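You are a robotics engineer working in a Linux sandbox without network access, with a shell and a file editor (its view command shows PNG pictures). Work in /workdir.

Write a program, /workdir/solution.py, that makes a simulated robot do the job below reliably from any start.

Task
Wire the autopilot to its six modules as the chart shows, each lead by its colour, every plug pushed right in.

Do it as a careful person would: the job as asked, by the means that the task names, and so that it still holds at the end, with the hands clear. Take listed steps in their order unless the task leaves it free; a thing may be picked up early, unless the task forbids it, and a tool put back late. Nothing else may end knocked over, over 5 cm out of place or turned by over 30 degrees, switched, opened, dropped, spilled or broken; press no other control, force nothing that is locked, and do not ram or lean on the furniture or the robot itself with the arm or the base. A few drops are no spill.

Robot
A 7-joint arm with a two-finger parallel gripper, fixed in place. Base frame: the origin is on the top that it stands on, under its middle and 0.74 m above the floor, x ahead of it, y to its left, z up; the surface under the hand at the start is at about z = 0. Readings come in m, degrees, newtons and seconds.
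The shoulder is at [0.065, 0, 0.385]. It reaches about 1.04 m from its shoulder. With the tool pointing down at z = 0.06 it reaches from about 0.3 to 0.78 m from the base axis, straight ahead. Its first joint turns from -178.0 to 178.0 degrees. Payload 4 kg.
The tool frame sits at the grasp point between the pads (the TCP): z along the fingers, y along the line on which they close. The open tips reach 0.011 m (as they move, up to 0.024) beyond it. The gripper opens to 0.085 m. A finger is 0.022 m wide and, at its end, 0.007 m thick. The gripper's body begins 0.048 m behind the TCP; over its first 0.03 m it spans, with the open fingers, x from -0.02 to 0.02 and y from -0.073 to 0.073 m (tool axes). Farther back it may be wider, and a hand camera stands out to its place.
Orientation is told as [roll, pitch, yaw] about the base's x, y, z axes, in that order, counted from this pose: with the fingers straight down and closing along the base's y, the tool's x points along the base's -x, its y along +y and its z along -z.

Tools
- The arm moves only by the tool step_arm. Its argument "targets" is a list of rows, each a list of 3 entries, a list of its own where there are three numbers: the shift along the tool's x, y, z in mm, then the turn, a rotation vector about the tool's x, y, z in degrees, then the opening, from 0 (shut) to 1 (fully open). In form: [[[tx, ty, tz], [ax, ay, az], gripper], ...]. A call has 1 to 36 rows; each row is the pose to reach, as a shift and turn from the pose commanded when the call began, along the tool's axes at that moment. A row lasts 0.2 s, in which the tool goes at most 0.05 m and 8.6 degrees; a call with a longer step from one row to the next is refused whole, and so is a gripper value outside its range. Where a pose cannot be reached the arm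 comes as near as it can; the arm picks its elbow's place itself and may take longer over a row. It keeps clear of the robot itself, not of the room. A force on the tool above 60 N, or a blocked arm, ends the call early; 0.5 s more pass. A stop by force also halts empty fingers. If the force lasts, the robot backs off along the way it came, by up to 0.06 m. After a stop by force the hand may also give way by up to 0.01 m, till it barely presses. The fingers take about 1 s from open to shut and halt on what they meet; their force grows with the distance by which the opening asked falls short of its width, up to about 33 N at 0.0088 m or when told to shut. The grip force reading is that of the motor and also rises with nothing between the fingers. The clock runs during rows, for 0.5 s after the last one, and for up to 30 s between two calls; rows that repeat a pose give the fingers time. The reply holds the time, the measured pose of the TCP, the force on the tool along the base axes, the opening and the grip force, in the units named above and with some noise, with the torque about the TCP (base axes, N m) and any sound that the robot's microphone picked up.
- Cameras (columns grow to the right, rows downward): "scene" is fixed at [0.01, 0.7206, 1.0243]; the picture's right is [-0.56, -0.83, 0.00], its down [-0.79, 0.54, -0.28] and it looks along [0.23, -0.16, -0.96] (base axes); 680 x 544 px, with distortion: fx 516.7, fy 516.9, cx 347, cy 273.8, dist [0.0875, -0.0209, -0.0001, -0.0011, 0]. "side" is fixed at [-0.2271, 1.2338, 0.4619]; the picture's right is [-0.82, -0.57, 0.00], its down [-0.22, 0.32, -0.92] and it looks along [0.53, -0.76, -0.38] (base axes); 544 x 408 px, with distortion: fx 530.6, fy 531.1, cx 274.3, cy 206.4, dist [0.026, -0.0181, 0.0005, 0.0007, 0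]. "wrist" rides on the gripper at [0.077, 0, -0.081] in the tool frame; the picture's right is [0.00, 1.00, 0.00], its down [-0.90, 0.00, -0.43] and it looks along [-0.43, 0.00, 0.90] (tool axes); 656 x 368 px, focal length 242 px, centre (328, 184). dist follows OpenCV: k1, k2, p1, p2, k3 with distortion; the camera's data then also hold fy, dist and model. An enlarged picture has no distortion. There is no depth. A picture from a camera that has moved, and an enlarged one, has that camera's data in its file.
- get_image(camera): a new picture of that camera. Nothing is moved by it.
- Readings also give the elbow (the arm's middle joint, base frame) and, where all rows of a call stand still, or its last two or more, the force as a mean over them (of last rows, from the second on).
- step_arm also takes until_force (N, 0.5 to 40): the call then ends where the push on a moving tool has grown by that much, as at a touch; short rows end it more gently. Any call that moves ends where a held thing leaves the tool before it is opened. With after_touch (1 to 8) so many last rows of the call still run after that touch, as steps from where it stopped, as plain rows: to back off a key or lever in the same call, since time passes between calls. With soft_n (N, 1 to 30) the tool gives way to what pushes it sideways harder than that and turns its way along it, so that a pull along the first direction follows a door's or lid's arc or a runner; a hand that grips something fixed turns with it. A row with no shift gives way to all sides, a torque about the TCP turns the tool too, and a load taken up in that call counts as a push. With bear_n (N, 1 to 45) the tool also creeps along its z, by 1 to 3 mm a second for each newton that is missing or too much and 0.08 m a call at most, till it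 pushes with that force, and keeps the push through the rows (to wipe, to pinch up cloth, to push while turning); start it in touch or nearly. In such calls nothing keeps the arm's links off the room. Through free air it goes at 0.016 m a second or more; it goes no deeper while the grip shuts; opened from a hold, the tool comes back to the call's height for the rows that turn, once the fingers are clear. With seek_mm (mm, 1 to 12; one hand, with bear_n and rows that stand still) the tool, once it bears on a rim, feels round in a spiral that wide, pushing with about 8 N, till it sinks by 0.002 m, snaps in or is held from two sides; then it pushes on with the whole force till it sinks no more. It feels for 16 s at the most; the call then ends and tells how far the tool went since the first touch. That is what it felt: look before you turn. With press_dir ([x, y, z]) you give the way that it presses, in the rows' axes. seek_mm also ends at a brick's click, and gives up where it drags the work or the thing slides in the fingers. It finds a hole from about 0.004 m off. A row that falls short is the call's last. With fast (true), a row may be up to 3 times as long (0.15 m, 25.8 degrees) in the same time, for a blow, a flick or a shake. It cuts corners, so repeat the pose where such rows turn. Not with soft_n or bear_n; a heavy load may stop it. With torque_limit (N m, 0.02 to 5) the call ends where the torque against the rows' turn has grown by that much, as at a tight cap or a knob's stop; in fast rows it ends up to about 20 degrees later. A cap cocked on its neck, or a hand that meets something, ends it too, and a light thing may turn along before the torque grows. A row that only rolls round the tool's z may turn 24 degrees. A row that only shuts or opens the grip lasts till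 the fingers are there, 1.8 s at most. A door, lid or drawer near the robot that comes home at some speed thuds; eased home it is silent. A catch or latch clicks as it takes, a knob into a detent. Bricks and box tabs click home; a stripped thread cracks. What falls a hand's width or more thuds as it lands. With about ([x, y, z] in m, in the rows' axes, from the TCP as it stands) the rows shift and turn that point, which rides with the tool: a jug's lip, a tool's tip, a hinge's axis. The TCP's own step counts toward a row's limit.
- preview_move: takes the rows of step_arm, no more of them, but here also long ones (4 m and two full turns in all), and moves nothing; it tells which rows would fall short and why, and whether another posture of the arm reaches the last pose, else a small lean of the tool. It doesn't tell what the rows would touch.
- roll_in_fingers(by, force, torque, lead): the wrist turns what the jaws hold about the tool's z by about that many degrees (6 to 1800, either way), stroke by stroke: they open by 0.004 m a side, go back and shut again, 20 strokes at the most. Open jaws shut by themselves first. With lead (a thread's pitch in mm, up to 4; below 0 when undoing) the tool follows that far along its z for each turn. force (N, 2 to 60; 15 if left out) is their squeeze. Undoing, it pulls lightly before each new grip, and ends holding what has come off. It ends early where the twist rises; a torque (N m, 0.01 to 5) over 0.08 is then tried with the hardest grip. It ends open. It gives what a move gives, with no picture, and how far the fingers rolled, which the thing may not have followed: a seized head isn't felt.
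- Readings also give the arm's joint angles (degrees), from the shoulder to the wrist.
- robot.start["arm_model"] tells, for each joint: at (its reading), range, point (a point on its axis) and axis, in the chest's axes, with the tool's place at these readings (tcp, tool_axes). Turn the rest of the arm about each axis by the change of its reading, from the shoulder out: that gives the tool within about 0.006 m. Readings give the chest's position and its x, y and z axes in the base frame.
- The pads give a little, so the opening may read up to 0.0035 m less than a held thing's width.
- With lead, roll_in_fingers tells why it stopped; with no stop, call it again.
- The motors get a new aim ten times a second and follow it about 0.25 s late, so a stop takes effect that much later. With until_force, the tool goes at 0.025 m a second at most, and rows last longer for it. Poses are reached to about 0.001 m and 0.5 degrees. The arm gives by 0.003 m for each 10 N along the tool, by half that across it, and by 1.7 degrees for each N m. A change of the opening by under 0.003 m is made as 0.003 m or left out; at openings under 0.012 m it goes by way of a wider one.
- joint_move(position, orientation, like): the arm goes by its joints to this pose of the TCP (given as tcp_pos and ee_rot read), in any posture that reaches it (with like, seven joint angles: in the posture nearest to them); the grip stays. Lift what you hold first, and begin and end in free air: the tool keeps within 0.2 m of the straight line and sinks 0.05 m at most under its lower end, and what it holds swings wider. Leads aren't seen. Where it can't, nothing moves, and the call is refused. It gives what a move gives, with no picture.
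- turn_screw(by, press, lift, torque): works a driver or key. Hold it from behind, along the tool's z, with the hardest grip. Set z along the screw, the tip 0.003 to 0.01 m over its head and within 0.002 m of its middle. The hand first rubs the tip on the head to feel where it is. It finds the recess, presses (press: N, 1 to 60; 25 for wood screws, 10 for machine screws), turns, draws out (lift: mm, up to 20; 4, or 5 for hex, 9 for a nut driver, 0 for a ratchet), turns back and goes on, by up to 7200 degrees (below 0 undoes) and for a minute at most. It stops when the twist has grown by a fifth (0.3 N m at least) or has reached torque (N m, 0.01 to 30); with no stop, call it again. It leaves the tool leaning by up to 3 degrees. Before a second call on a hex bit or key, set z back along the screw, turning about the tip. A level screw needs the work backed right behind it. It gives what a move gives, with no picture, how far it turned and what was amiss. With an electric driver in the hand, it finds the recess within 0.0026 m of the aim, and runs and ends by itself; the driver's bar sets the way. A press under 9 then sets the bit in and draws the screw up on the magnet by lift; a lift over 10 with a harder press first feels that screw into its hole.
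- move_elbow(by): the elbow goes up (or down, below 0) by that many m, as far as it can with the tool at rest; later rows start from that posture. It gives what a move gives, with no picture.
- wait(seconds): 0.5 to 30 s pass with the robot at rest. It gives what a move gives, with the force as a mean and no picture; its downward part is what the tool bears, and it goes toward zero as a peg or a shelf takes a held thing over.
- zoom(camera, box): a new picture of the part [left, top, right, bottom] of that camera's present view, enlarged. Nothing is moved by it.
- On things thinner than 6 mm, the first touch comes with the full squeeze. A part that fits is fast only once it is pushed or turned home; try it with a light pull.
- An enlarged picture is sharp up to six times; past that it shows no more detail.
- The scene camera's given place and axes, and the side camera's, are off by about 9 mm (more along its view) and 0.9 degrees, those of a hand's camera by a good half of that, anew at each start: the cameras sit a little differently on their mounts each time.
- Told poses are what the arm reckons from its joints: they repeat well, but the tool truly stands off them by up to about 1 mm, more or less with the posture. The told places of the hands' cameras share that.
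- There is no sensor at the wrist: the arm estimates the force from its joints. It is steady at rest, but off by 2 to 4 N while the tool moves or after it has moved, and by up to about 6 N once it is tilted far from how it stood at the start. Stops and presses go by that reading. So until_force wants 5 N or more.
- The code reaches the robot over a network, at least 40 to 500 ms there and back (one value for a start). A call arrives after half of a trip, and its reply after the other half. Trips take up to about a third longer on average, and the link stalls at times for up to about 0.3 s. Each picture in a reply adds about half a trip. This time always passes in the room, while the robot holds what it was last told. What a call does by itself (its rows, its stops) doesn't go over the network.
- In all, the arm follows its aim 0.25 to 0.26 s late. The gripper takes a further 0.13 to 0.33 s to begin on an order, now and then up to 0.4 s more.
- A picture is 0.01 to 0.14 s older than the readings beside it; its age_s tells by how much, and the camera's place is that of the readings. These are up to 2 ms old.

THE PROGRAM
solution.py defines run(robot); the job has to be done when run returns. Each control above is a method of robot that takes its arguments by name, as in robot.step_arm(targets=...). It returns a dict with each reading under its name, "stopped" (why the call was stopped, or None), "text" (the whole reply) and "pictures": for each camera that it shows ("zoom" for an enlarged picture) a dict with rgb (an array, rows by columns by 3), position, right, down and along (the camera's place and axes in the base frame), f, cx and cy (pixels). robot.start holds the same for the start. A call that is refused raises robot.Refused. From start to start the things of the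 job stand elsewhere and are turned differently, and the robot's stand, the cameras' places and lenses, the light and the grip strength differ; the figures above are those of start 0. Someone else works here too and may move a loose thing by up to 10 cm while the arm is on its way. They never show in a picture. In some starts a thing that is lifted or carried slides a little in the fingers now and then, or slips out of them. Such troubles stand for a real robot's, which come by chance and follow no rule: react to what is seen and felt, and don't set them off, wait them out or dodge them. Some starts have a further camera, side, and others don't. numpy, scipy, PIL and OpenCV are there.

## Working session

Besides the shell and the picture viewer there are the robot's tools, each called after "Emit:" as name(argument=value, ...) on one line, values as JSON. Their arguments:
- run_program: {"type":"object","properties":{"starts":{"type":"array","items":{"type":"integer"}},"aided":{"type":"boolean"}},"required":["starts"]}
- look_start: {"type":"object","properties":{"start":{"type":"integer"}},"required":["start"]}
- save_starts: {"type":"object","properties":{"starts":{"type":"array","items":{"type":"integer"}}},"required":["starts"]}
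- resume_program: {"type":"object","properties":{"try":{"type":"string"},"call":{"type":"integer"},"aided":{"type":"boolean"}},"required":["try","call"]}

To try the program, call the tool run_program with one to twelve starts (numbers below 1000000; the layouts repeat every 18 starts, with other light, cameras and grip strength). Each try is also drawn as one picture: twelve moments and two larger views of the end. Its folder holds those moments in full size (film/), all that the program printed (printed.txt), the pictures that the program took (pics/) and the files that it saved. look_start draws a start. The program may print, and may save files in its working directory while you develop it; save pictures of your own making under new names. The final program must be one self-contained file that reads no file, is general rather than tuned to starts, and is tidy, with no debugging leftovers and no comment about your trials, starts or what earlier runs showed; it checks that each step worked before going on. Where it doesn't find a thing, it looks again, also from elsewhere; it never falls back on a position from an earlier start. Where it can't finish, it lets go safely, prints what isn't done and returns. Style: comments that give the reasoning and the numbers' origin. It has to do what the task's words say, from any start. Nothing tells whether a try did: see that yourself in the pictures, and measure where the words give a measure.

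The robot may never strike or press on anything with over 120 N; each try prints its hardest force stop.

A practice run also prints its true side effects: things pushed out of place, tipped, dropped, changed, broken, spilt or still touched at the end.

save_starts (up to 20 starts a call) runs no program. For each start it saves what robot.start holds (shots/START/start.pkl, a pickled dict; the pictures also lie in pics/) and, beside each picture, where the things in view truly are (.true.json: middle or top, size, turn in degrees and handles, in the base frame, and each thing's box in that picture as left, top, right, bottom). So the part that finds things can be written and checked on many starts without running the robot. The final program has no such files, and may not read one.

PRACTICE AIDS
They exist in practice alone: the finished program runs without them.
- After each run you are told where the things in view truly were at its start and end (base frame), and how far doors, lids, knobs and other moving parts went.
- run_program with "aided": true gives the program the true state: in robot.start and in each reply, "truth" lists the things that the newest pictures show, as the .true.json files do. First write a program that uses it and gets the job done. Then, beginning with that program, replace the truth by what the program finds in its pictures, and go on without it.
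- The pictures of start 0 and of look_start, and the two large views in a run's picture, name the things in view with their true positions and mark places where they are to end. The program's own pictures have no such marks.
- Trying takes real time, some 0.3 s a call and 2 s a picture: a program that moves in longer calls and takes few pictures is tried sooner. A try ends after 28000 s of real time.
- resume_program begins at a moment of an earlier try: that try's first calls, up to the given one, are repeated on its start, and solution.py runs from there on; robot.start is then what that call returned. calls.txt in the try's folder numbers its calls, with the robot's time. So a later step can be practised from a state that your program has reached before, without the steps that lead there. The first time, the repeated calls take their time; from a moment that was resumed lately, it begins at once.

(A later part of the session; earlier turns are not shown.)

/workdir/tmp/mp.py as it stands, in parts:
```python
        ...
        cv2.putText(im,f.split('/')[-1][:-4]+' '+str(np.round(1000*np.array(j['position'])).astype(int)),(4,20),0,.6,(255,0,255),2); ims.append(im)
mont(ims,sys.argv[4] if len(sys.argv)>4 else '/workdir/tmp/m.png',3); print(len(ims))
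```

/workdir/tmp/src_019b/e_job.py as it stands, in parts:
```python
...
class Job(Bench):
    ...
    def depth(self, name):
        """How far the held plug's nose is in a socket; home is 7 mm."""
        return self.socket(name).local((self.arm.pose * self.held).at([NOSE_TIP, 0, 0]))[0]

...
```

View /workdir/tmp/end0.png

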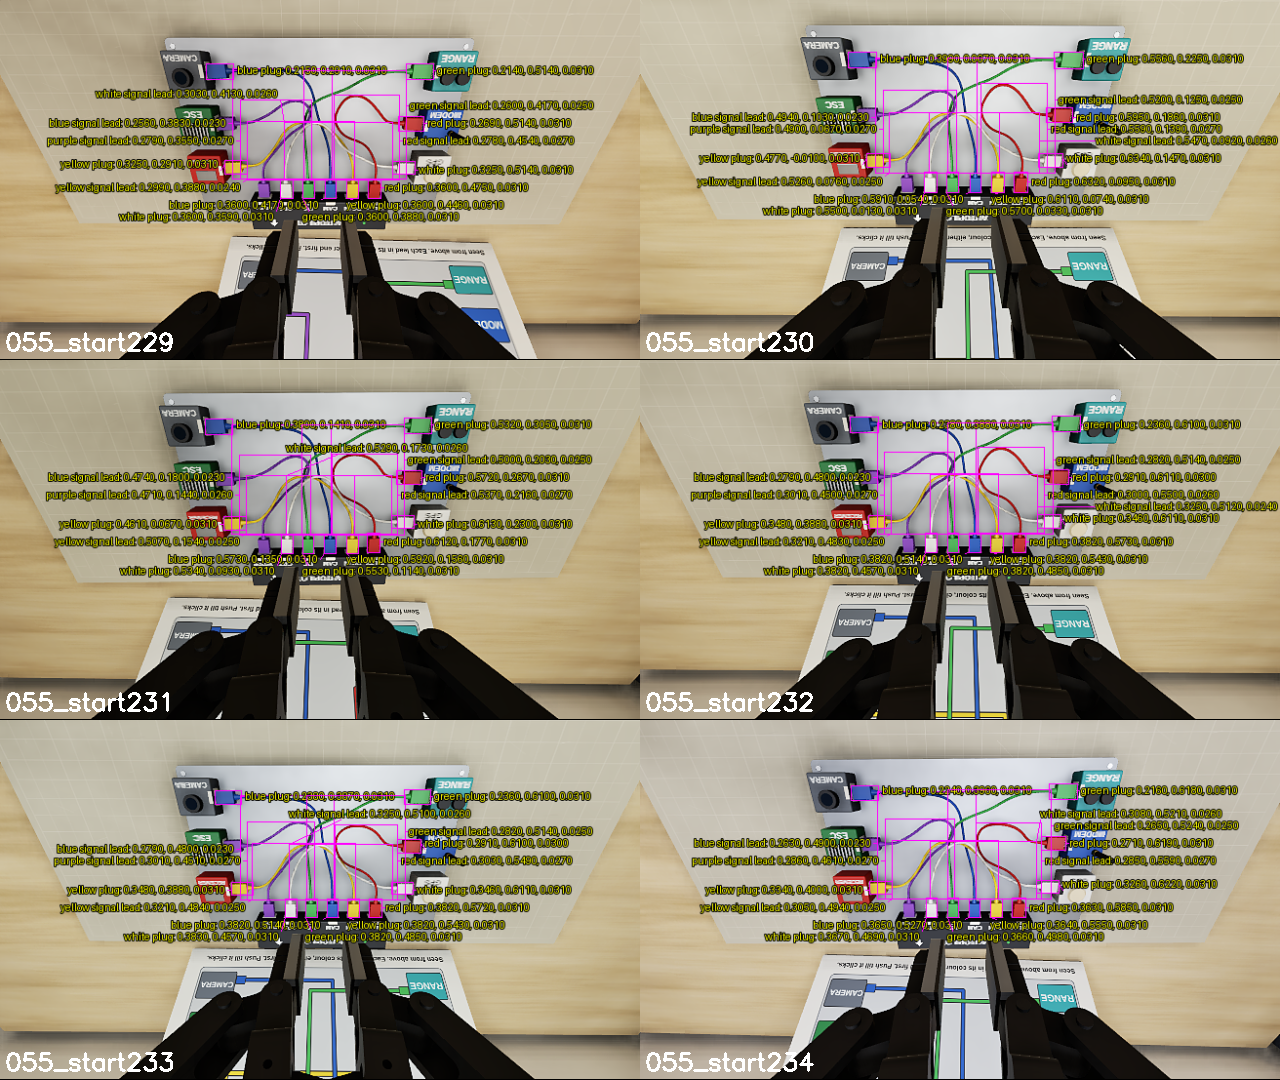

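View /workdir/tmp/end1.png

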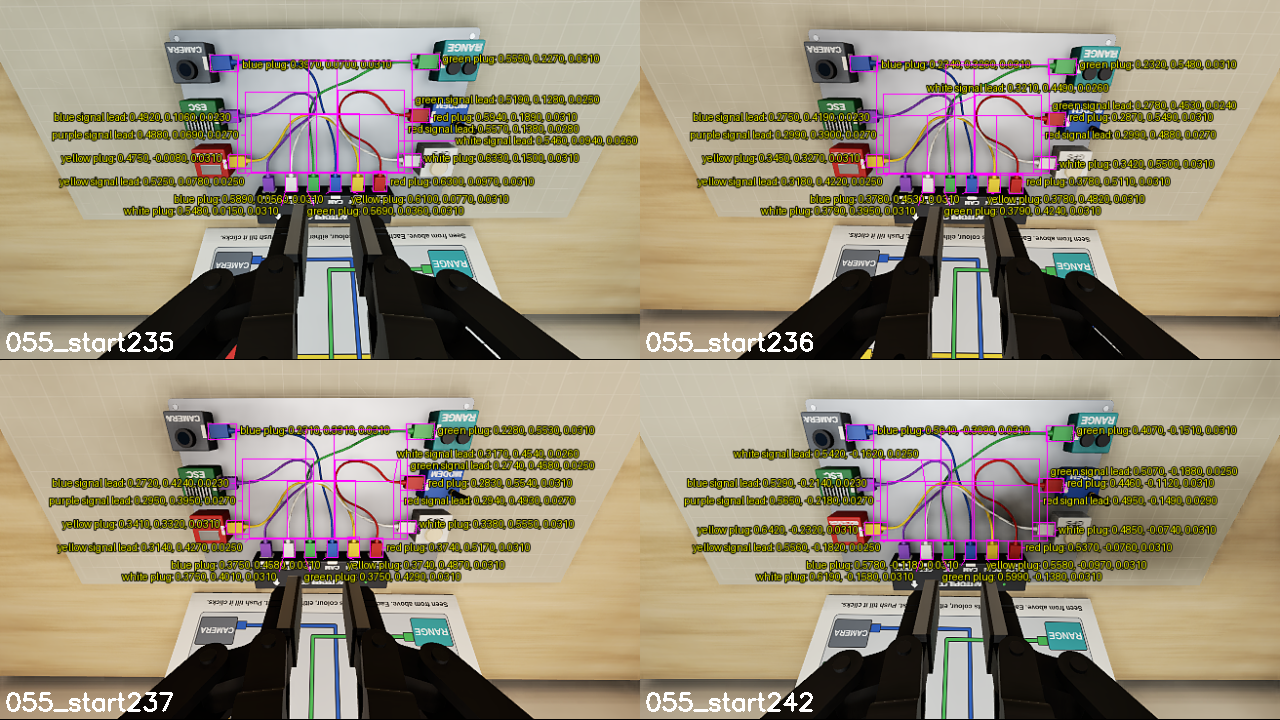

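```bash
cd /workdir && cat > tmp/depth.py <<'E'
import numpy as np
from scipy.optimize import least_squares
# true end places (mm) as listed by run_program: red, yellow, blue, green, white, two plugs each
T={229:[(269,514),(360,475),(360,446),(325,291),(360,417),(215,291),(360,388),(214,514),(360,359),(325,514)],
230:[(595,186),(632,95),(611,74),(477,-10),(399,67),(591,54),(570,33),(556,225),(550,13),(634,147)],
231:[(572,267),(612,177),(592,156),(461,67),(380,141),(573,135),(553,114),(532,305),(534,93),(613,230)],
232:[(291,611),(382,573),(382,543),(348,388),(238,388),(382,514),(382,485),(236,610),(382,457),(346,611)],
233:[(291,610),(382,572),(382,543),(348,388),(238,387),(382,514),(382,485),(236,610),(383,457),(346,611)],
234:[(271,619),(363,585),(364,555),(334,400),(224,396),(365,527),(366,498),(216,618),(367,469),(326,622)],
235:[(594,189),(630,97),(610,77),(475,-8),(589,56),(397,70),(569,36),(555,227),(548,15),(633,150)],
236:[(287,549),(378,511),(378,482),(345,327),(234,326),(378,453),(379,424),(232,548),(379,395),(342,550)],
237:[(283,554),(374,517),(374,487),(341,332),(231,331),(375,458),(375,429),(228,553),(375,401),(338,555)],
242:[(537,-76),(446,-112),(642,-232),(558,-97),(578,-118),(564,-309),(407,-151),(599,-138),(485,-74),(619,-158)]}
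port=lambda k:((80.3,72.6-29.04*k),(1,0)); mod=lambda x,s:((x,111.1*s),(0,s))
M=[(port(0),mod(-10,1)),(port(1),mod(45,-1)),(port(2),mod(-65,-1)),(port(3),mod(-65,1)),(port(4),mod(45,1))]
for st,P in T.items():
    P=np.array(P,float).reshape(5,2,2); best=None
    for h in range(0,360,45):
        def loc(x):
            c,s=np.cos(x[2]),np.sin(x[2]); Q=(P-x[:2])@np.array([[c,-s],[s,c]]); out=[]
            for q,m in zip(Q,M):
                t=np.array([m[0][0],m[1][0]])
                out.append(min((q-t,q[::-1]-t),key=lambda d:(d**2).sum()))
            return np.array(out)
        f=least_squares(lambda x:loc(x).ravel(),[*P.mean((0,1)),np.radians(h)])
        if best is None or f.cost<best[0]: best=f.cost,loc(f.x)
    d=best[1]; dep=[[d[i,j]@M[i][j][1] for j in (0,1)] for i in range(5)]
    print(st,'depth off (mm, + = deeper)',np.round(np.ravel(dep),1),'max off',np.abs(d).max().round(1))
E
python3 tmp/depth.py; ls runs/055_start229/pics | tail -30; tail -12 runs/055_start229/calls.txt | cut -c1-200; head -c 600 runs/055_start229/pics/$(ls runs/055_start229/pics | grep json | tail -1)
```

```text
229 depth off (mm, + = deeper) [ 0.1  0.4  0.1  0.4  0.   0.3 -0.   0.5 -0.   0.4] max off 0.5
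230 depth off (mm, + = deeper) [ 0.1  0.1  0.1 -0.1  0.   0.4 -0.   0.2 -0.1 -0. ] max off 0.5
231 depth off (mm, + = deeper) [ 0.3 -0.2 -0.1  0.2  0.2  1.  -0.2  0.4  0.2  0.5] max off 1.0
232 depth off (mm, + = deeper) [ 0.3  0.6  0.1  0.6 -0.1 -0.2 -0.3 -0.  -0.5  0.2] max off 0.6
233 depth off (mm, + = deeper) [ 0.3 -0.   0.1  0.3 -0.2  0.4 -0.4  0.4  0.3  0.5] max off 0.8
234 depth off (mm, + = deeper) [ 0.3 -0.9  0.2 -0.1  0.2 -0.2  0.1  0.1  0.   0.1] max off 0.9
235 depth off (mm, + = deeper) [ 0.   0.7  0.   0.6  0.   0.6  0.  -0.1  0.1  0.7] max off 0.7
236 depth off (mm, + = deeper) [ 0.2  0.3 -0.1  0.1 -0.4 -0.   0.3 -0.1 -0.   0.7] max off 0.7
237 depth off (mm, + = deeper) [ 0.2  0.2 -0.2  0.4  0.4 -0.1  0.  -0.1 -0.3  0.5] max off 0.6
242 depth off (mm, + = deeper) [-0.1  0.5  0.   0.6 -0.6  0.3  0.2  0.3  0.3 -0.1] max off 0.6
345_zoom.json
345_zoom.png
347_zoom.json
347_zoom.png
349_zoom.json
349_zoom.png
352_zoom.json
352_zoom.png
354_zoom.json
354_zoom.png
356_zoom.json
356_zoom.png
358_zoom.json
358_zoom.png
360_zoom.json
360_zoom.png
362_zoom.json
362_zoom.png
364_zoom.json
364_zoom.png
366_zoom.json
366_zoom.png
368_zoom.json
368_zoom.png
370_zoom.json
370_zoom.png
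372_zoom.json
372_zoom.png
374_zoom.json
374_zoom.png
321 602.3 s zoom
322 603.6 s step_arm
323 603.7 s zoom
324 606.2 s step_arm
325 606.3 s zoom
326 607.7 s step_arm
327 607.8 s zoom
328 610.5 s step_arm
329 610.6 s zoom
330 611.8 s step_arm
331 611.9 s zoom
332 616.3 s step_arm
{"position": [0.1588, 0.3602, 0.1669], "right": [1.0, 0.0031, 0.0001], "down": [0.0027, -0.9031, 0.4294], "along": [0.0015, -0.4294, -0.9031], "f": 1209.2, "cx": -120.2, "cy": 141.4, "age_s": 0.029}
```

```bash
cd /workdir && python3 - <<'E'
import cv2,glob,numpy as np
rows=[]
for d in sorted(glob.glob('/workdir/runs/055_start*')):
    fs=sorted(glob.glob(d+'/pics/*_zoom.png'))[-12:]
    got=[]
    for f in fs:
        im=cv2.imread(f); h,w=im.shape[:2]
        c=im[h//2-110:h//2+110,w//2-155:w//2+155]
        hs=cv2.cvtColor(c[70:150,115:195],cv2.COLOR_BGR2HSV)
        if ((abs(hs[...,0].astype(int)-140)<13)&(hs[...,1]>70)).mean()>0.4: got.append(c)
    got=[got[0],got[-1]]
    r=np.hstack([(255*(g/255)**0.7).astype('u1') for g in got]); cv2.putText(r,d[-3:]+' MOTOR | ESC',(4,18),0,.6,(0,255,255),2); rows.append(r)
cv2.imwrite('/workdir/tmp/m.png',np.vstack([np.hstack(rows[i:i+2]) for i in range(0,10,2)]))
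E
```

```text
(no output)
```

View /workdir/tmp/m.png

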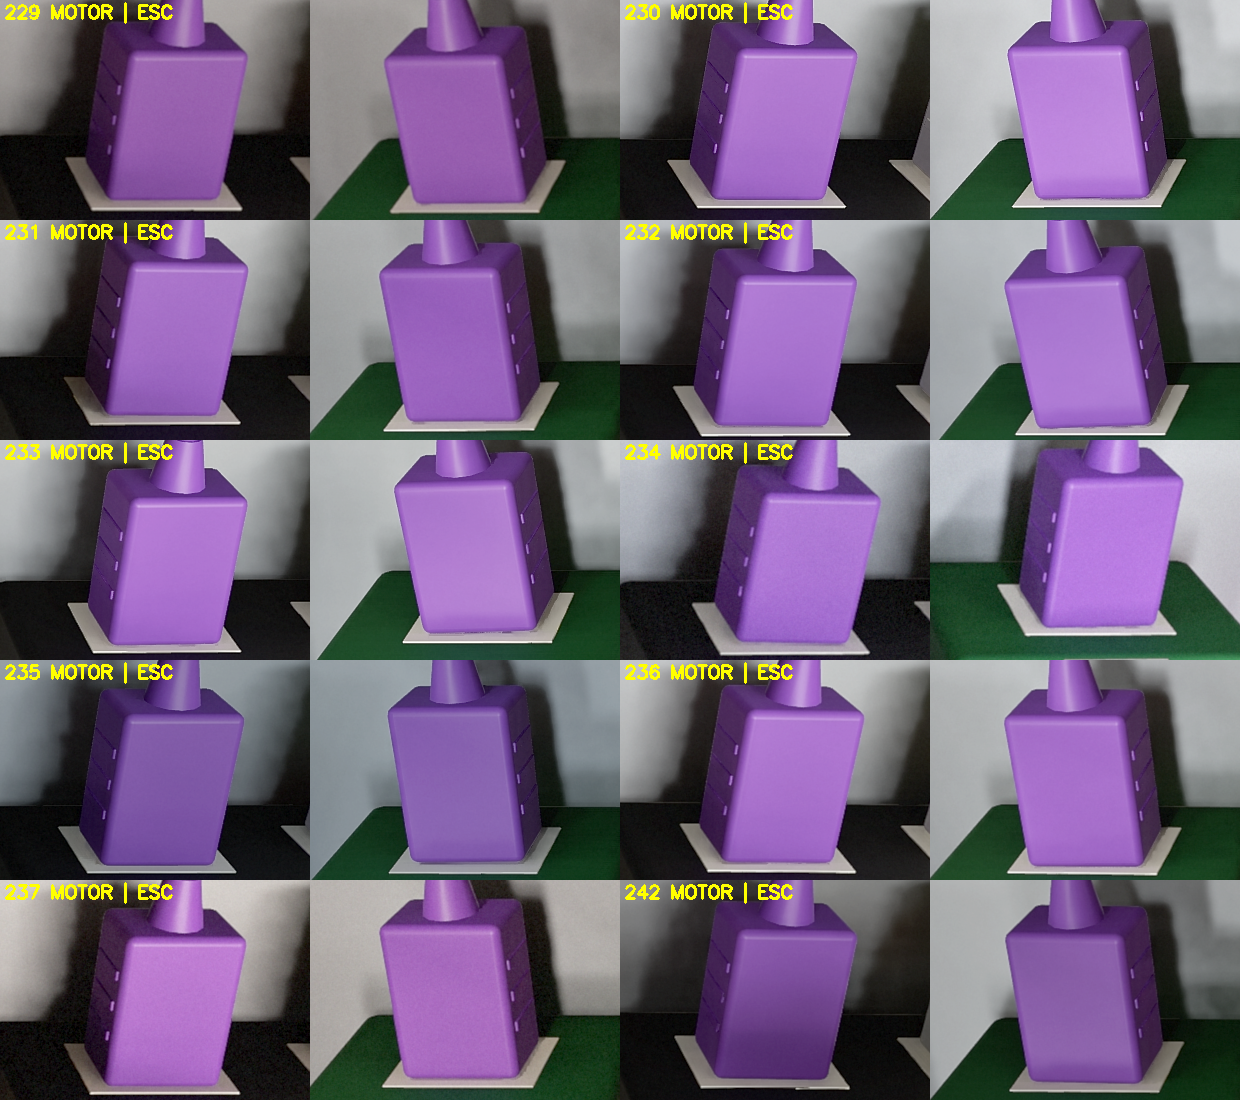

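Emit:
run_program(starts=[238,239,240,241,243,244,245,246,500003,777782])

```text
start 238: the program ran to its end; ended at 725 s after 321 calls; force stops 0; side effects: none; picture: runs/056_start238/film.png
truly, at the start (base frame, m): red signal lead middle [0.3, 0.72, 0.011]; red plug middle [0.42, 0.72, 0.014], turned 90.0 degrees; red plug middle [0.18, 0.72, 0.014], turned 90.0 degrees; yellow signal lead middle [0.3, 0.185, 0.011]; yellow plug middle [0.42, 0.185, 0.014], turned 90.0 degrees; yellow plug middle [0.18, 0.185, 0.014], turned 90.0 degrees; blue signal lead middle [0.3, 0.614, 0.011]; blue plug middle [0.42, 0.615, 0.014], turned 90.0 degrees; blue plug middle [0.18, 0.615, 0.014], turned 90.0 degrees; green signal lead middle [0.3, 0.079, 0.011]; green plug middle [0.42, 0.08, 0.014], turned 90.0 degrees; green plug middle [0.18, 0.08, 0.014], turned 90.0 degrees; white signal lead middle [0.3, 0.132, 0.011]; white plug middle [0.42, 0.133, 0.014], turned 90.0 degrees; white plug middle [0.18, 0.133, 0.014], turned 90.0 degrees; purple signal lead middle [0.3, 0.667, 0.011]
truly, at the end (base frame, m): red signal lead middle [0.299, 0.453, 0.03]; red plug middle [0.291, 0.512, 0.031], turned 179.0 degrees; red plug middle [0.382, 0.473, 0.031], turned -91.0 degrees; yellow signal lead middle [0.32, 0.384, 0.024]; yellow plug middle [0.381, 0.443, 0.031], turned 93.0 degrees; yellow plug middle [0.346, 0.289, 0.031], turned -179.0 degrees; blue signal lead middle [0.278, 0.381, 0.023]; blue plug middle [0.382, 0.415, 0.031], turned 90.0 degrees; blue plug middle [0.236, 0.289, 0.031], turned -179.0 degrees; green signal lead middle [0.282, 0.415, 0.025]; green plug middle [0.382, 0.385, 0.031], turned 90.0 degrees; green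 plug middle [0.236, 0.512, 0.031], turned 0.0 degrees; white signal lead middle [0.324, 0.411, 0.026]; white plug middle [0.381, 0.357, 0.031], turned 87.0 degrees; white plug middle [0.346, 0.511, 0.031], turned 0.0 degrees; purple signal lead middle [0.295, 0.344, 0.028]
All twelve plugs are home.

start 239: the program ran to its end; ended at 608 s after 325 calls; force stops 0; side effects: none; picture: runs/056_start239/film.png
truly, at the start (base frame, m): red signal lead middle [0.3, 0.77, 0.011]; red plug middle [0.419, 0.77, 0.014], turned 90.0 degrees; red plug middle [0.18, 0.77, 0.014], turned 90.0 degrees; yellow signal lead middle [0.3, 0.235, 0.011]; yellow plug middle [0.419, 0.235, 0.014], turned 90.0 degrees; yellow plug middle [0.18, 0.235, 0.014], turned 90.0 degrees; blue signal lead middle [0.3, 0.665, 0.011]; blue plug middle [0.419, 0.665, 0.014], turned 90.0 degrees; blue plug middle [0.18, 0.665, 0.014], turned 90.0 degrees; green signal lead middle [0.3, 0.13, 0.011]; green plug middle [0.419, 0.13, 0.014], turned 90.0 degrees; green plug middle [0.18, 0.13, 0.014], turned 90.0 degrees; white signal lead middle [0.3, 0.183, 0.011]; white plug middle [0.419, 0.183, 0.014], turned 90.0 degrees; white plug middle [0.18, 0.183, 0.014], turned 90.0 degrees; purple signal lead middle [0.3, 0.717, 0.011]
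truly, at the end (base frame, m): red signal lead middle [0.302, 0.499, 0.027]; red plug middle [0.291, 0.561, 0.031], turned 179.0 degrees; red plug middle [0.381, 0.522, 0.031], turned -90.0 degrees; yellow signal lead middle [0.32, 0.434, 0.025]; yellow plug middle [0.381, 0.494, 0.031], turned 90.0 degrees; yellow plug middle [0.346, 0.338, 0.031], turned -180.0 degrees; blue signal lead middle [0.278, 0.431, 0.023]; blue plug middle [0.236, 0.338, 0.031], turned 0.0 degrees; blue plug middle [0.381, 0.464, 0.031], turned -88.0 degrees; green signal lead middle [0.281, 0.465, 0.025]; green plug middle [0.381, 0.435, 0.031], turned 90.0 degrees; green plug middle [0.236, 0.561, 0.031], turned 0.0 degrees; white signal lead middle [0.323, 0.462, 0.025]; white plug middle [0.381, 0.407, 0.031], turned 88.0 degrees; white plug middle [0.346, 0.561, 0.031], turned 0.0 degrees; purple signal lead middle [0.301, 0.402, 0.026]
All twelve plugs are home.

start 240: the program ran to its end; ended at 592 s after 321 calls; force stops 0; side effects: none; picture: runs/056_start240/film.png
truly, at the start (base frame, m): red signal lead middle [0.749, 0.338, 0.011]; red plug middle [0.831, 0.251, 0.014], turned 43.0 degrees; red plug middle [0.667, 0.425, 0.014], turned 43.0 degrees; yellow signal lead middle [0.358, -0.027, 0.011]; yellow plug middle [0.44, -0.115, 0.014], turned 43.0 degrees; yellow plug middle [0.277, 0.06, 0.014], turned 43.0 degrees; blue signal lead middle [0.672, 0.266, 0.011]; blue plug middle [0.754, 0.179, 0.014], turned 43.0 degrees; blue plug middle [0.591, 0.354, 0.014], turned 43.0 degrees; green signal lead middle [0.281, -0.099, 0.011]; green plug middle [0.363, -0.186, 0.014], turned 43.0 degrees; green plug middle [0.2, -0.012, 0.014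], turned 43.0 degrees; white signal lead middle [0.32, -0.063, 0.011]; white plug middle [0.402, -0.15, 0.014], turned 43.0 degrees; white plug middle [0.239, 0.024, 0.014], turned 43.0 degrees; purple signal lead middle [0.71, 0.302, 0.011]
truly, at the end (base frame, m): red signal lead middle [0.553, 0.152, 0.028]; red plug middle [0.59, 0.202, 0.031], turned 133.0 degrees; red plug middle [0.624, 0.109, 0.031], turned -136.0 degrees; yellow signal lead middle [0.518, 0.093, 0.025]; yellow plug middle [0.602, 0.089, 0.031], turned 44.0 degrees; yellow plug middle [0.466, 0.008, 0.031], turned 134.0 degrees; blue signal lead middle [0.486, 0.122, 0.023]; blue plug middle [0.581, 0.069, 0.031], turned 43.0 degrees; blue plug middle [0.39, 0.089, 0.031], turned 134.0 degrees; green signal lead middle [0.513, 0.143, 0.025]; green plug middle [0.56, 0.049, 0.031], turned 43.0 degrees; green plug middle [0.552, 0.241, 0.031], turned -47.0 degrees; white signal lead middle [0.54, 0.109, 0.026]; white plug middle [0.539, 0.03, 0.031], turned 41.0 degrees; white plug middle [0.628, 0.161, 0.031], turned -46.0 degrees; purple signal lead middle [0.481, 0.085, 0.026]
All twelve plugs are home.

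start 241: the program ran to its end; ended at 661 s after 323 calls; force stops 0; side effects: none; picture: runs/056_start241/film.png
truly, at the start (base frame, m): red signal lead middle [0.291, 0.774, 0.011]; red plug middle [0.41, 0.774, 0.014], turned 90.0 degrees; red plug middle [0.171, 0.775, 0.014], turned 90.0 degrees; yellow signal lead middle [0.289, 0.239, 0.011]; yellow plug middle [0.408, 0.239, 0.014], turned 90.0 degrees; yellow plug middle [0.169, 0.24, 0.014], turned 90.0 degrees; blue signal lead middle [0.29, 0.668, 0.011]; blue plug middle [0.41, 0.669, 0.014], turned 90.0 degrees; blue plug middle [0.171, 0.67, 0.014], turned 90.0 degrees; green signal lead middle [0.288, 0.134, 0.011]; green plug middle [0.408, 0.134, 0.014], turned 90.0 degrees; green plug middle [0.169, 0.135, 0.014], turned 90.0 degrees; white signal lead middle [0.288, 0.187, 0.011]; white plug middle [0.408, 0.187, 0.014], turned 90.0 degrees; white plug middle [0.169, 0.188, 0.014], turned 90.0 degrees; purple signal lead middle [0.291, 0.721, 0.011]
truly, at the end (base frame, m): red signal lead middle [0.291, 0.504, 0.027]; red plug middle [0.281, 0.565, 0.031], turned 179.0 degrees; red plug middle [0.371, 0.526, 0.031], turned -90.0 degrees; yellow signal lead middle [0.31, 0.439, 0.025]; yellow plug middle [0.371, 0.497, 0.031], turned 90.0 degrees; yellow plug middle [0.335, 0.342, 0.031], turned 180.0 degrees; blue signal lead middle [0.268, 0.435, 0.023]; blue plug middle [0.225, 0.343, 0.031], turned 0.0 degrees; blue plug middle [0.371, 0.468, 0.031], turned -90.0 degrees; green signal lead middle [0.271, 0.469, 0.025]; green plug middle [0.371, 0.439, 0.031], turned 90.0 degrees; green plug middle [0.226, 0.565, 0.031], turned 0.0 degrees; white signal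 lead middle [0.314, 0.465, 0.026]; white plug middle [0.371, 0.41, 0.031], turned 88.0 degrees; white plug middle [0.336, 0.565, 0.031], turned 0.0 degrees; purple signal lead middle [0.29, 0.406, 0.026]
All twelve plugs are home.

start 243: the program ran to its end; ended at 602 s after 324 calls; force stops 0; side effects: none; picture: runs/056_start243/film.png
truly, at the start (base frame, m): red signal lead middle [0.279, 0.705, 0.011]; red plug middle [0.398, 0.708, 0.014], turned 91.0 degrees; red plug middle [0.159, 0.702, 0.014], turned 91.0 degrees; yellow signal lead middle [0.292, 0.17, 0.011]; yellow plug middle [0.411, 0.173, 0.014], turned 91.0 degrees; yellow plug middle [0.172, 0.168, 0.014], turned 91.0 degrees; blue signal lead middle [0.281, 0.6, 0.011]; blue plug middle [0.401, 0.603, 0.014], turned 91.0 degrees; blue plug middle [0.162, 0.597, 0.014], turned 91.0 degrees; green signal lead middle [0.294, 0.065, 0.011]; green plug middle [0.414, 0.068, 0.014], turned 91.0 degrees; green plug middle [0.175, 0.063, 0.014], turned 91.0 degrees; white signal lead middle [0.293, 0.118, 0.011]; white plug middle [0.413, 0.121, 0.014], turned 91.0 degrees; white plug middle [0.174, 0.116, 0.014], turned 91.0 degrees; purple signal lead middle [0.28, 0.652, 0.011]
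truly, at the end (base frame, m): red signal lead middle [0.286, 0.436, 0.028]; red plug middle [0.275, 0.497, 0.031], turned -179.0 degrees; red plug middle [0.366, 0.46, 0.031], turned -88.0 degrees; yellow signal lead middle [0.307, 0.371, 0.025]; yellow plug middle [0.367, 0.431, 0.031], turned 92.0 degrees; yellow plug middle [0.335, 0.276, 0.031], turned -179.0 degrees; blue signal lead middle [0.265, 0.366, 0.023]; blue plug middle [0.367, 0.402, 0.031], turned 91.0 degrees; blue plug middle [0.225, 0.273, 0.031], turned -179.0 degrees; green signal lead middle [0.267, 0.401, 0.025]; green plug middle [0.368, 0.373, 0.031], turned 92.0 degrees; green plug middle [0.22, 0.496, 0.031], turned 1.0 degrees; white signal lead middle [0.31, 0.397, 0.026]; white plug middle [0.369, 0.344, 0.031], turned 91.0 degrees; white plug middle [0.33, 0.498, 0.031], turned 2.0 degrees; purple signal lead middle [0.288, 0.338, 0.027]
All twelve plugs are home.

start 244: the program ran to its end; ended at 672 s after 326 calls; force stops 0; side effects: none; picture: runs/056_start244/film.png
truly, at the start (base frame, m): red signal lead middle [0.283, 0.771, 0.011]; red plug middle [0.402, 0.773, 0.014], turned 91.0 degrees; red plug middle [0.163, 0.769, 0.014], turned 91.0 degrees; yellow signal lead middle [0.292, 0.236, 0.011]; yellow plug middle [0.411, 0.238, 0.014], turned 91.0 degrees; yellow plug middle [0.172, 0.234, 0.014], turned 91.0 degrees; blue signal lead middle [0.285, 0.666, 0.011]; blue plug middle [0.404, 0.668, 0.014], turned 91.0 degrees; blue plug middle [0.165, 0.664, 0.014], turned 91.0 degrees; green signal lead middle [0.294, 0.131, 0.011]; green plug middle [0.413, 0.133, 0.014], turned 91.0 degrees; green plug middle [0.174, 0.129, 0.014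], turned 91.0 degrees; white signal lead middle [0.293, 0.184, 0.011]; white plug middle [0.412, 0.186, 0.014], turned 91.0 degrees; white plug middle [0.173, 0.182, 0.014], turned 91.0 degrees; purple signal lead middle [0.284, 0.718, 0.011]
truly, at the end (base frame, m): red signal lead middle [0.286, 0.504, 0.03]; red plug middle [0.277, 0.562, 0.031], turned 179.0 degrees; red plug middle [0.369, 0.525, 0.031], turned -89.0 degrees; yellow signal lead middle [0.31, 0.437, 0.024]; yellow plug middle [0.37, 0.496, 0.031], turned 91.0 degrees; yellow plug middle [0.337, 0.341, 0.031], turned -179.0 degrees; blue signal lead middle [0.267, 0.432, 0.023]; blue plug middle [0.227, 0.339, 0.031], turned 1.0 degrees; blue plug middle [0.37, 0.467, 0.031], turned -89.0 degrees; green signal lead middle [0.27, 0.466, 0.025]; green plug middle [0.37, 0.438, 0.031], turned 91.0 degrees; green plug middle [0.223, 0.562, 0.031], turned 1.0 degrees; white signal lead middle [0.313, 0.463, 0.026]; white plug middle [0.371, 0.409, 0.031], turned 90.0 degrees; white plug middle [0.333, 0.564, 0.031], turned 1.0 degrees; purple signal lead middle [0.284, 0.397, 0.028]
All twelve plugs are home.

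start 245: the program ran to its end; ended at 582 s after 324 calls; force stops 0; side effects: none; picture: runs/056_start245/film.png
truly, at the start (base frame, m): red signal lead middle [0.281, 0.679, 0.011]; red plug middle [0.4, 0.683, 0.014], turned 92.0 degrees; red plug middle [0.162, 0.676, 0.014], turned 92.0 degrees; yellow signal lead middle [0.297, 0.144, 0.011]; yellow plug middle [0.416, 0.148, 0.014], turned 92.0 degrees; yellow plug middle [0.177, 0.141, 0.014], turned 92.0 degrees; blue signal lead middle [0.284, 0.573, 0.011]; blue plug middle [0.404, 0.578, 0.014], turned 92.0 degrees; blue plug middle [0.165, 0.571, 0.014], turned 92.0 degrees; green signal lead middle [0.3, 0.039, 0.011]; green plug middle [0.419, 0.043, 0.014], turned 92.0 degrees; green plug middle [0.18, 0.036, 0.014], turned 92.0 degrees; white signal lead middle [0.298, 0.092, 0.011]; white plug middle [0.418, 0.096, 0.014], turned 92.0 degrees; white plug middle [0.179, 0.089, 0.014], turned 92.0 degrees; purple signal lead middle [0.283, 0.626, 0.011]
truly, at the end (base frame, m): red signal lead middle [0.29, 0.409, 0.027]; red plug middle [0.278, 0.47, 0.031], turned -180.0 degrees; red plug middle [0.37, 0.434, 0.031], turned -88.0 degrees; yellow signal lead middle [0.311, 0.344, 0.025]; yellow plug middle [0.37, 0.405, 0.031], turned 93.0 degrees; yellow plug middle [0.34, 0.249, 0.031], turned -178.0 degrees; blue signal lead middle [0.269, 0.339, 0.023]; blue plug middle [0.371, 0.375, 0.031], turned 93.0 degrees; blue plug middle [0.23, 0.245, 0.031], turned -178.0 degrees; green signal lead middle [0.271, 0.373, 0.025]; green plug middle [0.372, 0.347, 0.031], turned 92.0 degrees; green plug middle [0.223, 0.468, 0.031], turned 2.0 degrees; white signal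 lead middle [0.314, 0.372, 0.026]; white plug middle [0.373, 0.319, 0.031], turned 87.0 degrees; white plug middle [0.333, 0.472, 0.031], turned 2.0 degrees; purple signal lead middle [0.293, 0.311, 0.026]
All twelve plugs are home.

start 246: the program ran to its end; ended at 626 s after 323 calls; force stops 0; side effects: none; picture: runs/056_start246/film.png
truly, at the start (base frame, m): red signal lead middle [0.295, 0.765, 0.011]; red plug middle [0.415, 0.767, 0.014], turned 90.0 degrees; red plug middle [0.176, 0.765, 0.014], turned 90.0 degrees; yellow signal lead middle [0.3, 0.231, 0.011]; yellow plug middle [0.419, 0.232, 0.014], turned 90.0 degrees; yellow plug middle [0.18, 0.23, 0.014], turned 90.0 degrees; blue signal lead middle [0.296, 0.66, 0.011]; blue plug middle [0.416, 0.662, 0.014], turned 90.0 degrees; blue plug middle [0.177, 0.66, 0.014], turned 90.0 degrees; green signal lead middle [0.301, 0.125, 0.011]; green plug middle [0.42, 0.127, 0.014], turned 90.0 degrees; green plug middle [0.181, 0.125, 0.014], turned 90.0 degrees; white signal lead middle [0.3, 0.178, 0.011]; white plug middle [0.42, 0.18, 0.014], turned 90.0 degrees; white plug middle [0.181, 0.178, 0.014], turned 90.0 degrees; purple signal lead middle [0.296, 0.713, 0.011]
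truly, at the end (base frame, m): red signal lead middle [0.298, 0.496, 0.027]; red plug middle [0.287, 0.557, 0.031], turned 180.0 degrees; red plug middle [0.378, 0.519, 0.031], turned -89.0 degrees; yellow signal lead middle [0.318, 0.43, 0.025]; yellow plug middle [0.379, 0.49, 0.031], turned 91.0 degrees; yellow plug middle [0.345, 0.335, 0.031], turned -179.0 degrees; blue signal lead middle [0.276, 0.426, 0.023]; blue plug middle [0.235, 0.334, 0.031], turned 1.0 degrees; blue plug middle [0.379, 0.461, 0.031], turned -89.0 degrees; green signal lead middle [0.278, 0.461, 0.025]; green plug middle [0.379, 0.432, 0.031], turned 91.0 degrees; green plug middle [0.233, 0.556, 0.031], turned 0.0 degrees; white signal lead middle [0.321, 0.458, 0.026]; white plug middle [0.379, 0.403, 0.031], turned 88.0 degrees; white plug middle [0.343, 0.557, 0.031], turned 0.0 degrees; purple signal lead middle [0.299, 0.397, 0.027]
All twelve plugs are home.

start 500003: the program ran to its end; ended at 726 s after 362 calls; force stops 0; side effects: none; picture: runs/056_start500003/film.png
truly, at the start (base frame, m): red signal lead middle [0.3, 0.82, 0.011]; red plug middle [0.419, 0.82, 0.014], turned 90.0 degrees; red plug middle [0.18, 0.82, 0.014], turned 90.0 degrees; yellow signal lead middle [0.3, 0.285, 0.011]; yellow plug middle [0.419, 0.285, 0.014], turned 90.0 degrees; yellow plug middle [0.18, 0.285, 0.014], turned 90.0 degrees; blue signal lead middle [0.3, 0.715, 0.011]; blue plug middle [0.419, 0.715, 0.014], turned 90.0 degrees; blue plug middle [0.18, 0.715, 0.014], turned 90.0 degrees; green signal lead middle [0.3, 0.18, 0.011]; green plug middle [0.419, 0.18, 0.014], turned 90.0 degrees; green plug middle [0.18, 0.18, 0.014], turned 90.0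 degrees; white signal lead middle [0.3, 0.233, 0.011]; white plug middle [0.419, 0.233, 0.014], turned 90.0 degrees; white plug middle [0.18, 0.233, 0.014], turned 90.0 degrees; purple signal lead middle [0.3, 0.767, 0.011]
truly, at the end (base frame, m): red signal lead middle [0.302, 0.551, 0.028]; red plug middle [0.292, 0.612, 0.031], turned 180.0 degrees; red plug middle [0.382, 0.573, 0.031], turned -89.0 degrees; yellow signal lead middle [0.321, 0.484, 0.024]; yellow plug middle [0.382, 0.544, 0.031], turned 92.0 degrees; yellow plug middle [0.347, 0.389, 0.031], turned -179.0 degrees; blue signal lead middle [0.279, 0.482, 0.023]; blue plug middle [0.237, 0.389, 0.031], turned 0.0 degrees; blue plug middle [0.382, 0.515, 0.031], turned -90.0 degrees; green signal lead middle [0.282, 0.516, 0.025]; green plug middle [0.382, 0.486, 0.031], turned 91.0 degrees; green plug middle [0.237, 0.612, 0.031], turned 0.0 degrees; white signal lead middle [0.325, 0.511, 0.026]; white plug middle [0.382, 0.457, 0.031], turned 89.0 degrees; white plug middle [0.347, 0.612, 0.031], turned 0.0 degrees; purple signal lead middle [0.3, 0.452, 0.027]
TELEM: the plug lies awkwardly, so it is laid afresh first
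All twelve plugs are home.

start 777782: the program ran to its end; ended at 771 s after 359 calls; force stops 0; side effects: none; picture: runs/056_start777782/film.png
truly, at the start (base frame, m): red signal lead middle [0.293, 0.757, 0.011]; red plug middle [0.412, 0.759, 0.014], turned 91.0 degrees; red plug middle [0.173, 0.756, 0.014], turned 91.0 degrees; yellow signal lead middle [0.299, 0.223, 0.011]; yellow plug middle [0.418, 0.224, 0.014], turned 91.0 degrees; yellow plug middle [0.179, 0.221, 0.014], turned 91.0 degrees; blue signal lead middle [0.294, 0.652, 0.011]; blue plug middle [0.413, 0.654, 0.014], turned 91.0 degrees; blue plug middle [0.174, 0.651, 0.014], turned 91.0 degrees; green signal lead middle [0.3, 0.117, 0.011]; green plug middle [0.42, 0.119, 0.014], turned 91.0 degrees; green plug middle [0.181, 0.116, 0.014], turned 91.0 degrees; white signal lead middle [0.299, 0.17, 0.011]; white plug middle [0.419, 0.172, 0.014], turned 91.0 degrees; white plug middle [0.18, 0.169, 0.014], turned 91.0 degrees; purple signal lead middle [0.293, 0.705, 0.011]
truly, at the end (base frame, m): red signal lead middle [0.297, 0.487, 0.027]; red plug middle [0.286, 0.548, 0.031], turned 179.0 degrees; red plug middle [0.378, 0.511, 0.031], turned -89.0 degrees; yellow signal lead middle [0.318, 0.421, 0.025]; yellow plug middle [0.378, 0.481, 0.031], turned 92.0 degrees; yellow plug middle [0.345, 0.326, 0.031], turned -179.0 degrees; blue signal lead middle [0.276, 0.417, 0.023]; blue plug middle [0.235, 0.324, 0.031], turned 1.0 degrees; blue plug middle [0.378, 0.452, 0.031], turned -88.0 degrees; green signal lead middle [0.279, 0.452, 0.025]; green plug middle [0.379, 0.423, 0.031], turned 92.0 degrees; green plug middle [0.232, 0.547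, 0.031], turned 1.0 degrees; white signal lead middle [0.321, 0.448, 0.026]; white plug middle [0.379, 0.395, 0.031], turned 89.0 degrees; white plug middle [0.342, 0.549, 0.031], turned 1.0 degrees; purple signal lead middle [0.299, 0.389, 0.027]
ESC: the plug has slid in the fingers
All twelve plugs are home.
```

```bash
cd /workdir && cmp solution.py tmp/final_055.py && echo same && python3 - <<'E'
import re
s=open('/workdir/tmp/depth.py').read()
T='''T={238:[(291,512),(382,473),(381,443),(346,289),(382,415),(236,289),(382,385),(236,512),(381,357),(346,511)],
239:[(291,561),(381,522),(381,494),(346,338),(236,338),(381,464),(381,435),(236,561),(381,407),(346,561)],
240:[(590,202),(624,109),(602,89),(466,8),(581,69),(390,89),(560,49),(552,241),(539,30),(628,161)],
241:[(281,565),(371,526),(371,497),(335,342),(225,343),(371,468),(371,439),(226,565),(371,410),(336,565)],
243:[(275,497),(366,460),(367,431),(335,276),(367,402),(225,273),(368,373),(220,496),(369,344),(330,498)],
244:[(277,562),(369,525),(370,496),(337,341),(227,339),(370,467),(370,438),(223,562),(371,409),(333,564)],
245:[(278,470),(370,434),(370,405),(340,249),(371,375),(230,245),(372,347),(223,468),(373,319),(333,472)],
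246:[(287,557),(378,519),(379,490),(345,335),(235,334),(379,461),(379,432),(233,556),(379,403),(343,557)],
500003:[(292,612),(382,573),(382,544),(347,389),(237,389),(382,515),(382,486),(237,612),(382,457),(347,612)],
777782:[(286,548),(378,511),(378,481),(345,326),(235,324),(378,452),(379,423),(232,547),(379,395),(342,549)]}
'''
exec(s[:s.index('T={')]+T+s[s.index('port=lambda'):])
import cv2,glob,numpy as np
rows=[]
for d in sorted(glob.glob('/workdir/runs/056_start*')):
    got=[]
    for f in sorted(glob.glob(d+'/pics/*_zoom.png'))[-12:]:
        im=cv2.imread(f); h,w=im.shape[:2]
        c=im[h//2-110:h//2+110,w//2-155:w//2+155]
        hs=cv2.cvtColor(c[70:150,115:195],cv2.COLOR_BGR2HSV)
        if ((abs(hs[...,0].astype(int)-140)<13)&(hs[...,1]>70)).mean()>0.4: got.append(c)
    r=np.hstack([(255*(g/255)**0.7).astype('u1') for g in (got[0],got[-1])]); cv2.putText(r,d.split('start')[-1]+' MOTOR | ESC',(4,18),0,.6,(0,255,255),2); rows.append(r)
cv2.imwrite('/workdir/tmp/m.png',np.vstack([np.hstack(rows[i:i+2]) for i in range(0,10,2)]))
E
```

```text
same
238 depth off (mm, + = deeper) [ 0.5  0.6 -0.5  0.1  0.6  0.3  0.6  0.5 -0.4 -0.3] max off 0.7
239 depth off (mm, + = deeper) [-0.1  0.2 -0.1  0.6 -0.2  0.6 -0.2  0.2 -0.2  0.2] max off 0.8
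240 depth off (mm, + = deeper) [ 0.2  0.8 -0.3  0.3 -0.1  0.1  0.1 -0.2 -0.5  0.3] max off 0.8
241 depth off (mm, + = deeper) [-0.2  0.1 -0.   0.5  0.1 -0.1  0.2 -0.1  0.3  0.3] max off 0.5
243 depth off (mm, + = deeper) [-0.2  0.3  0.2 -0.2 -0.4  0.4 -0.1  0.5  0.3  0.1] max off 0.5
244 depth off (mm, + = deeper) [ 0.1 -0.2  0.6  0.   0.1  0.1 -0.4  0.7  0.1  0.8] max off 0.9
245 depth off (mm, + = deeper) [ 0.6  0.4 -0.3  0.3 -0.3  0.8 -0.2  0.1 -0.1  0.6] max off 1.1
246 depth off (mm, + = deeper) [-0.3  0.3  0.4  0.   0.1 -0.1 -0.2 -0.1 -0.5 -0.2] max off 0.6
500003 depth off (mm, + = deeper) [-0.2  0.4 -0.2  0.4 -0.1  0.5 -0.1  0.3 -0.1  0.4] max off 0.5
777782 depth off (mm, + = deeper) [ 0.5  0.4  0.   0.3 -0.4  0.7  0.2  0.2 -0.3  0.5] max off 0.7
```

View /workdir/tmp/m.png

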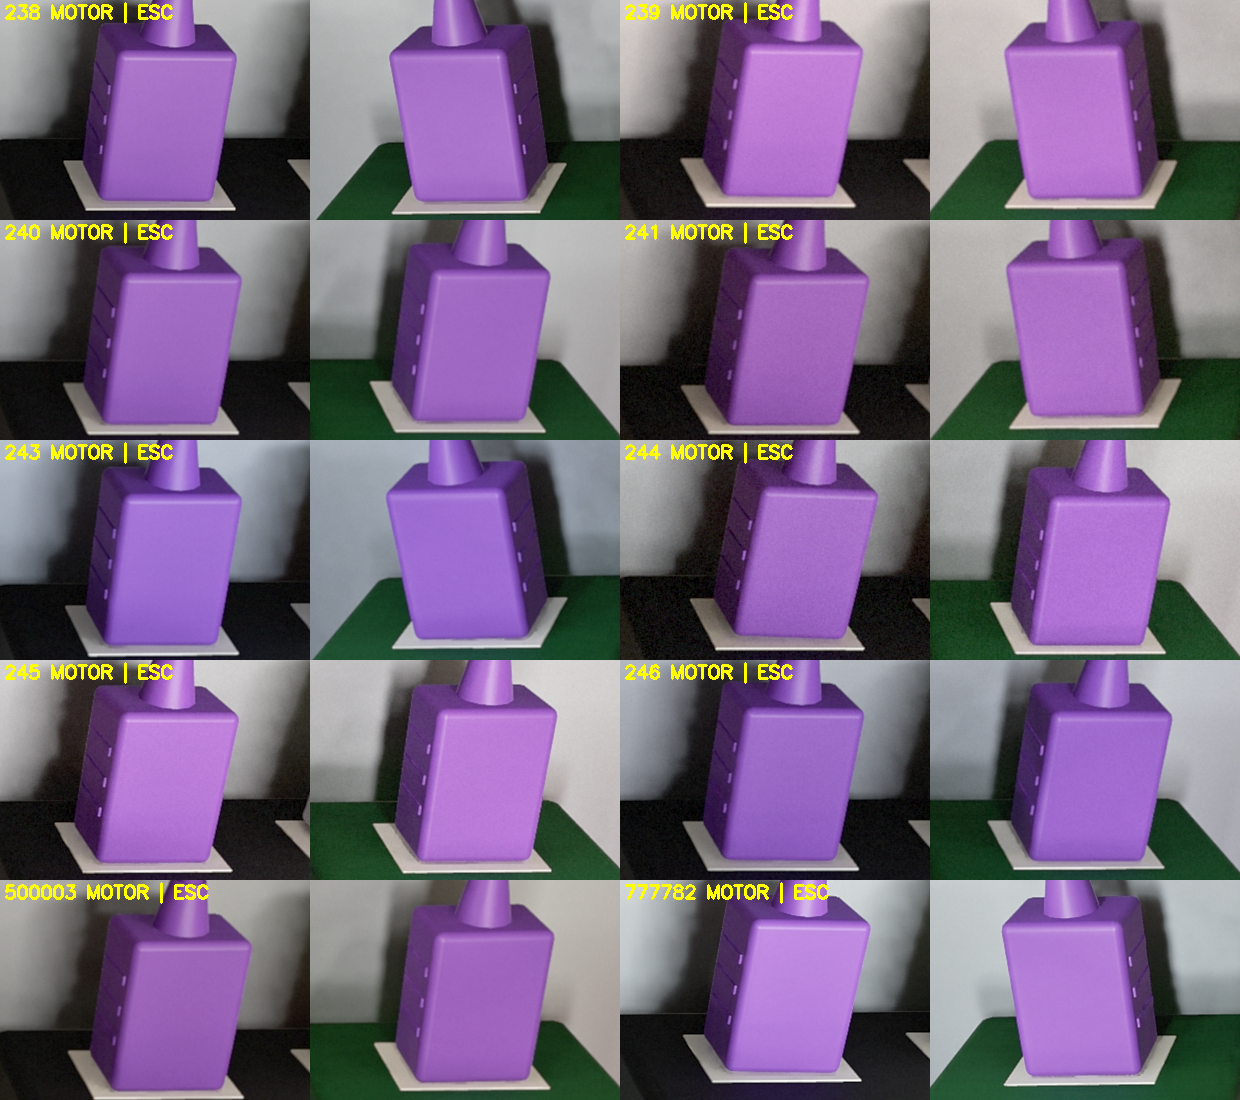

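View /workdir/runs/056_start777782/film.png

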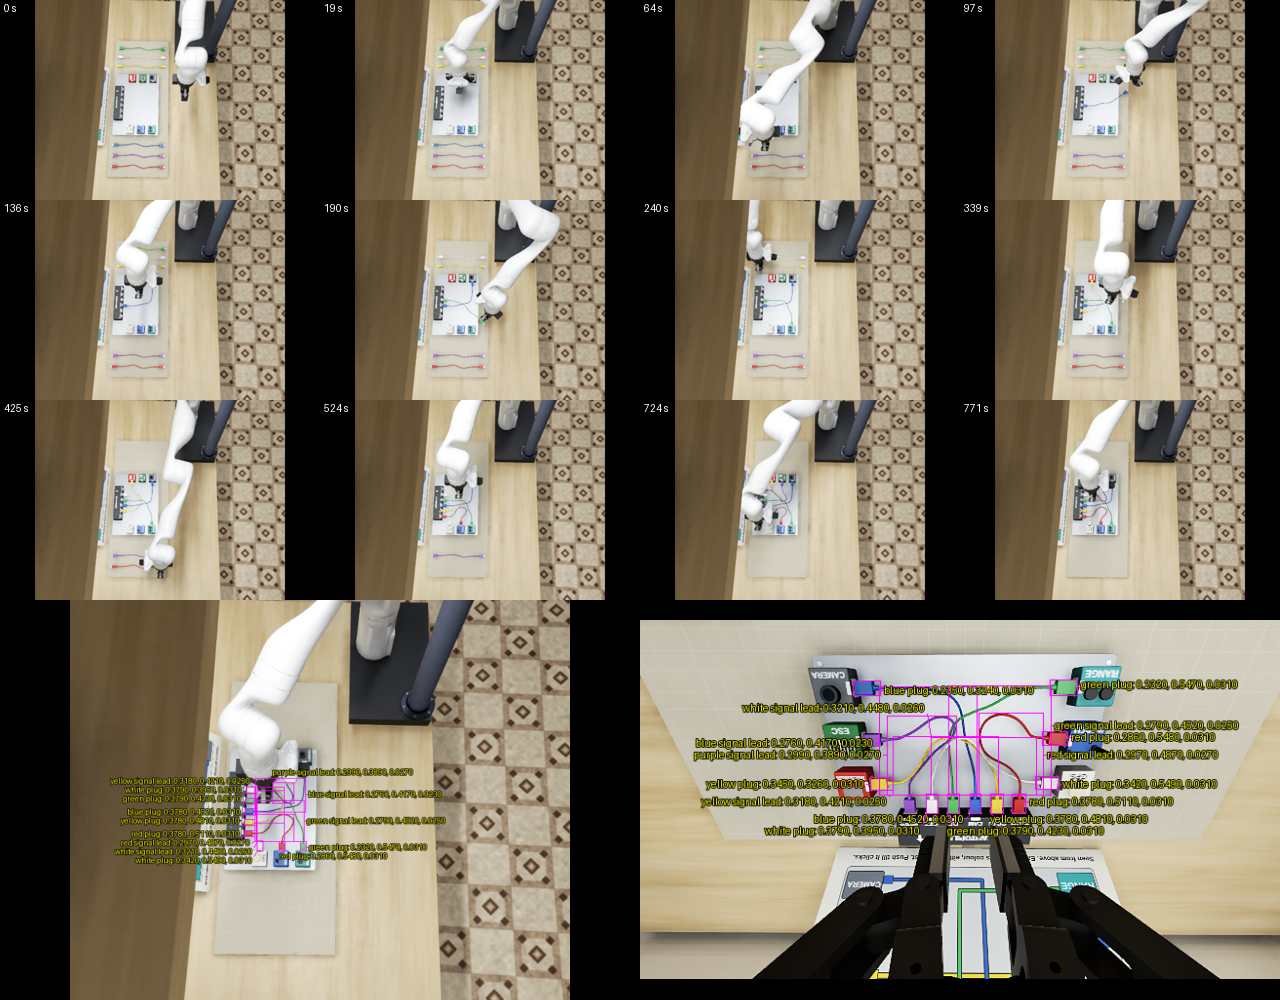

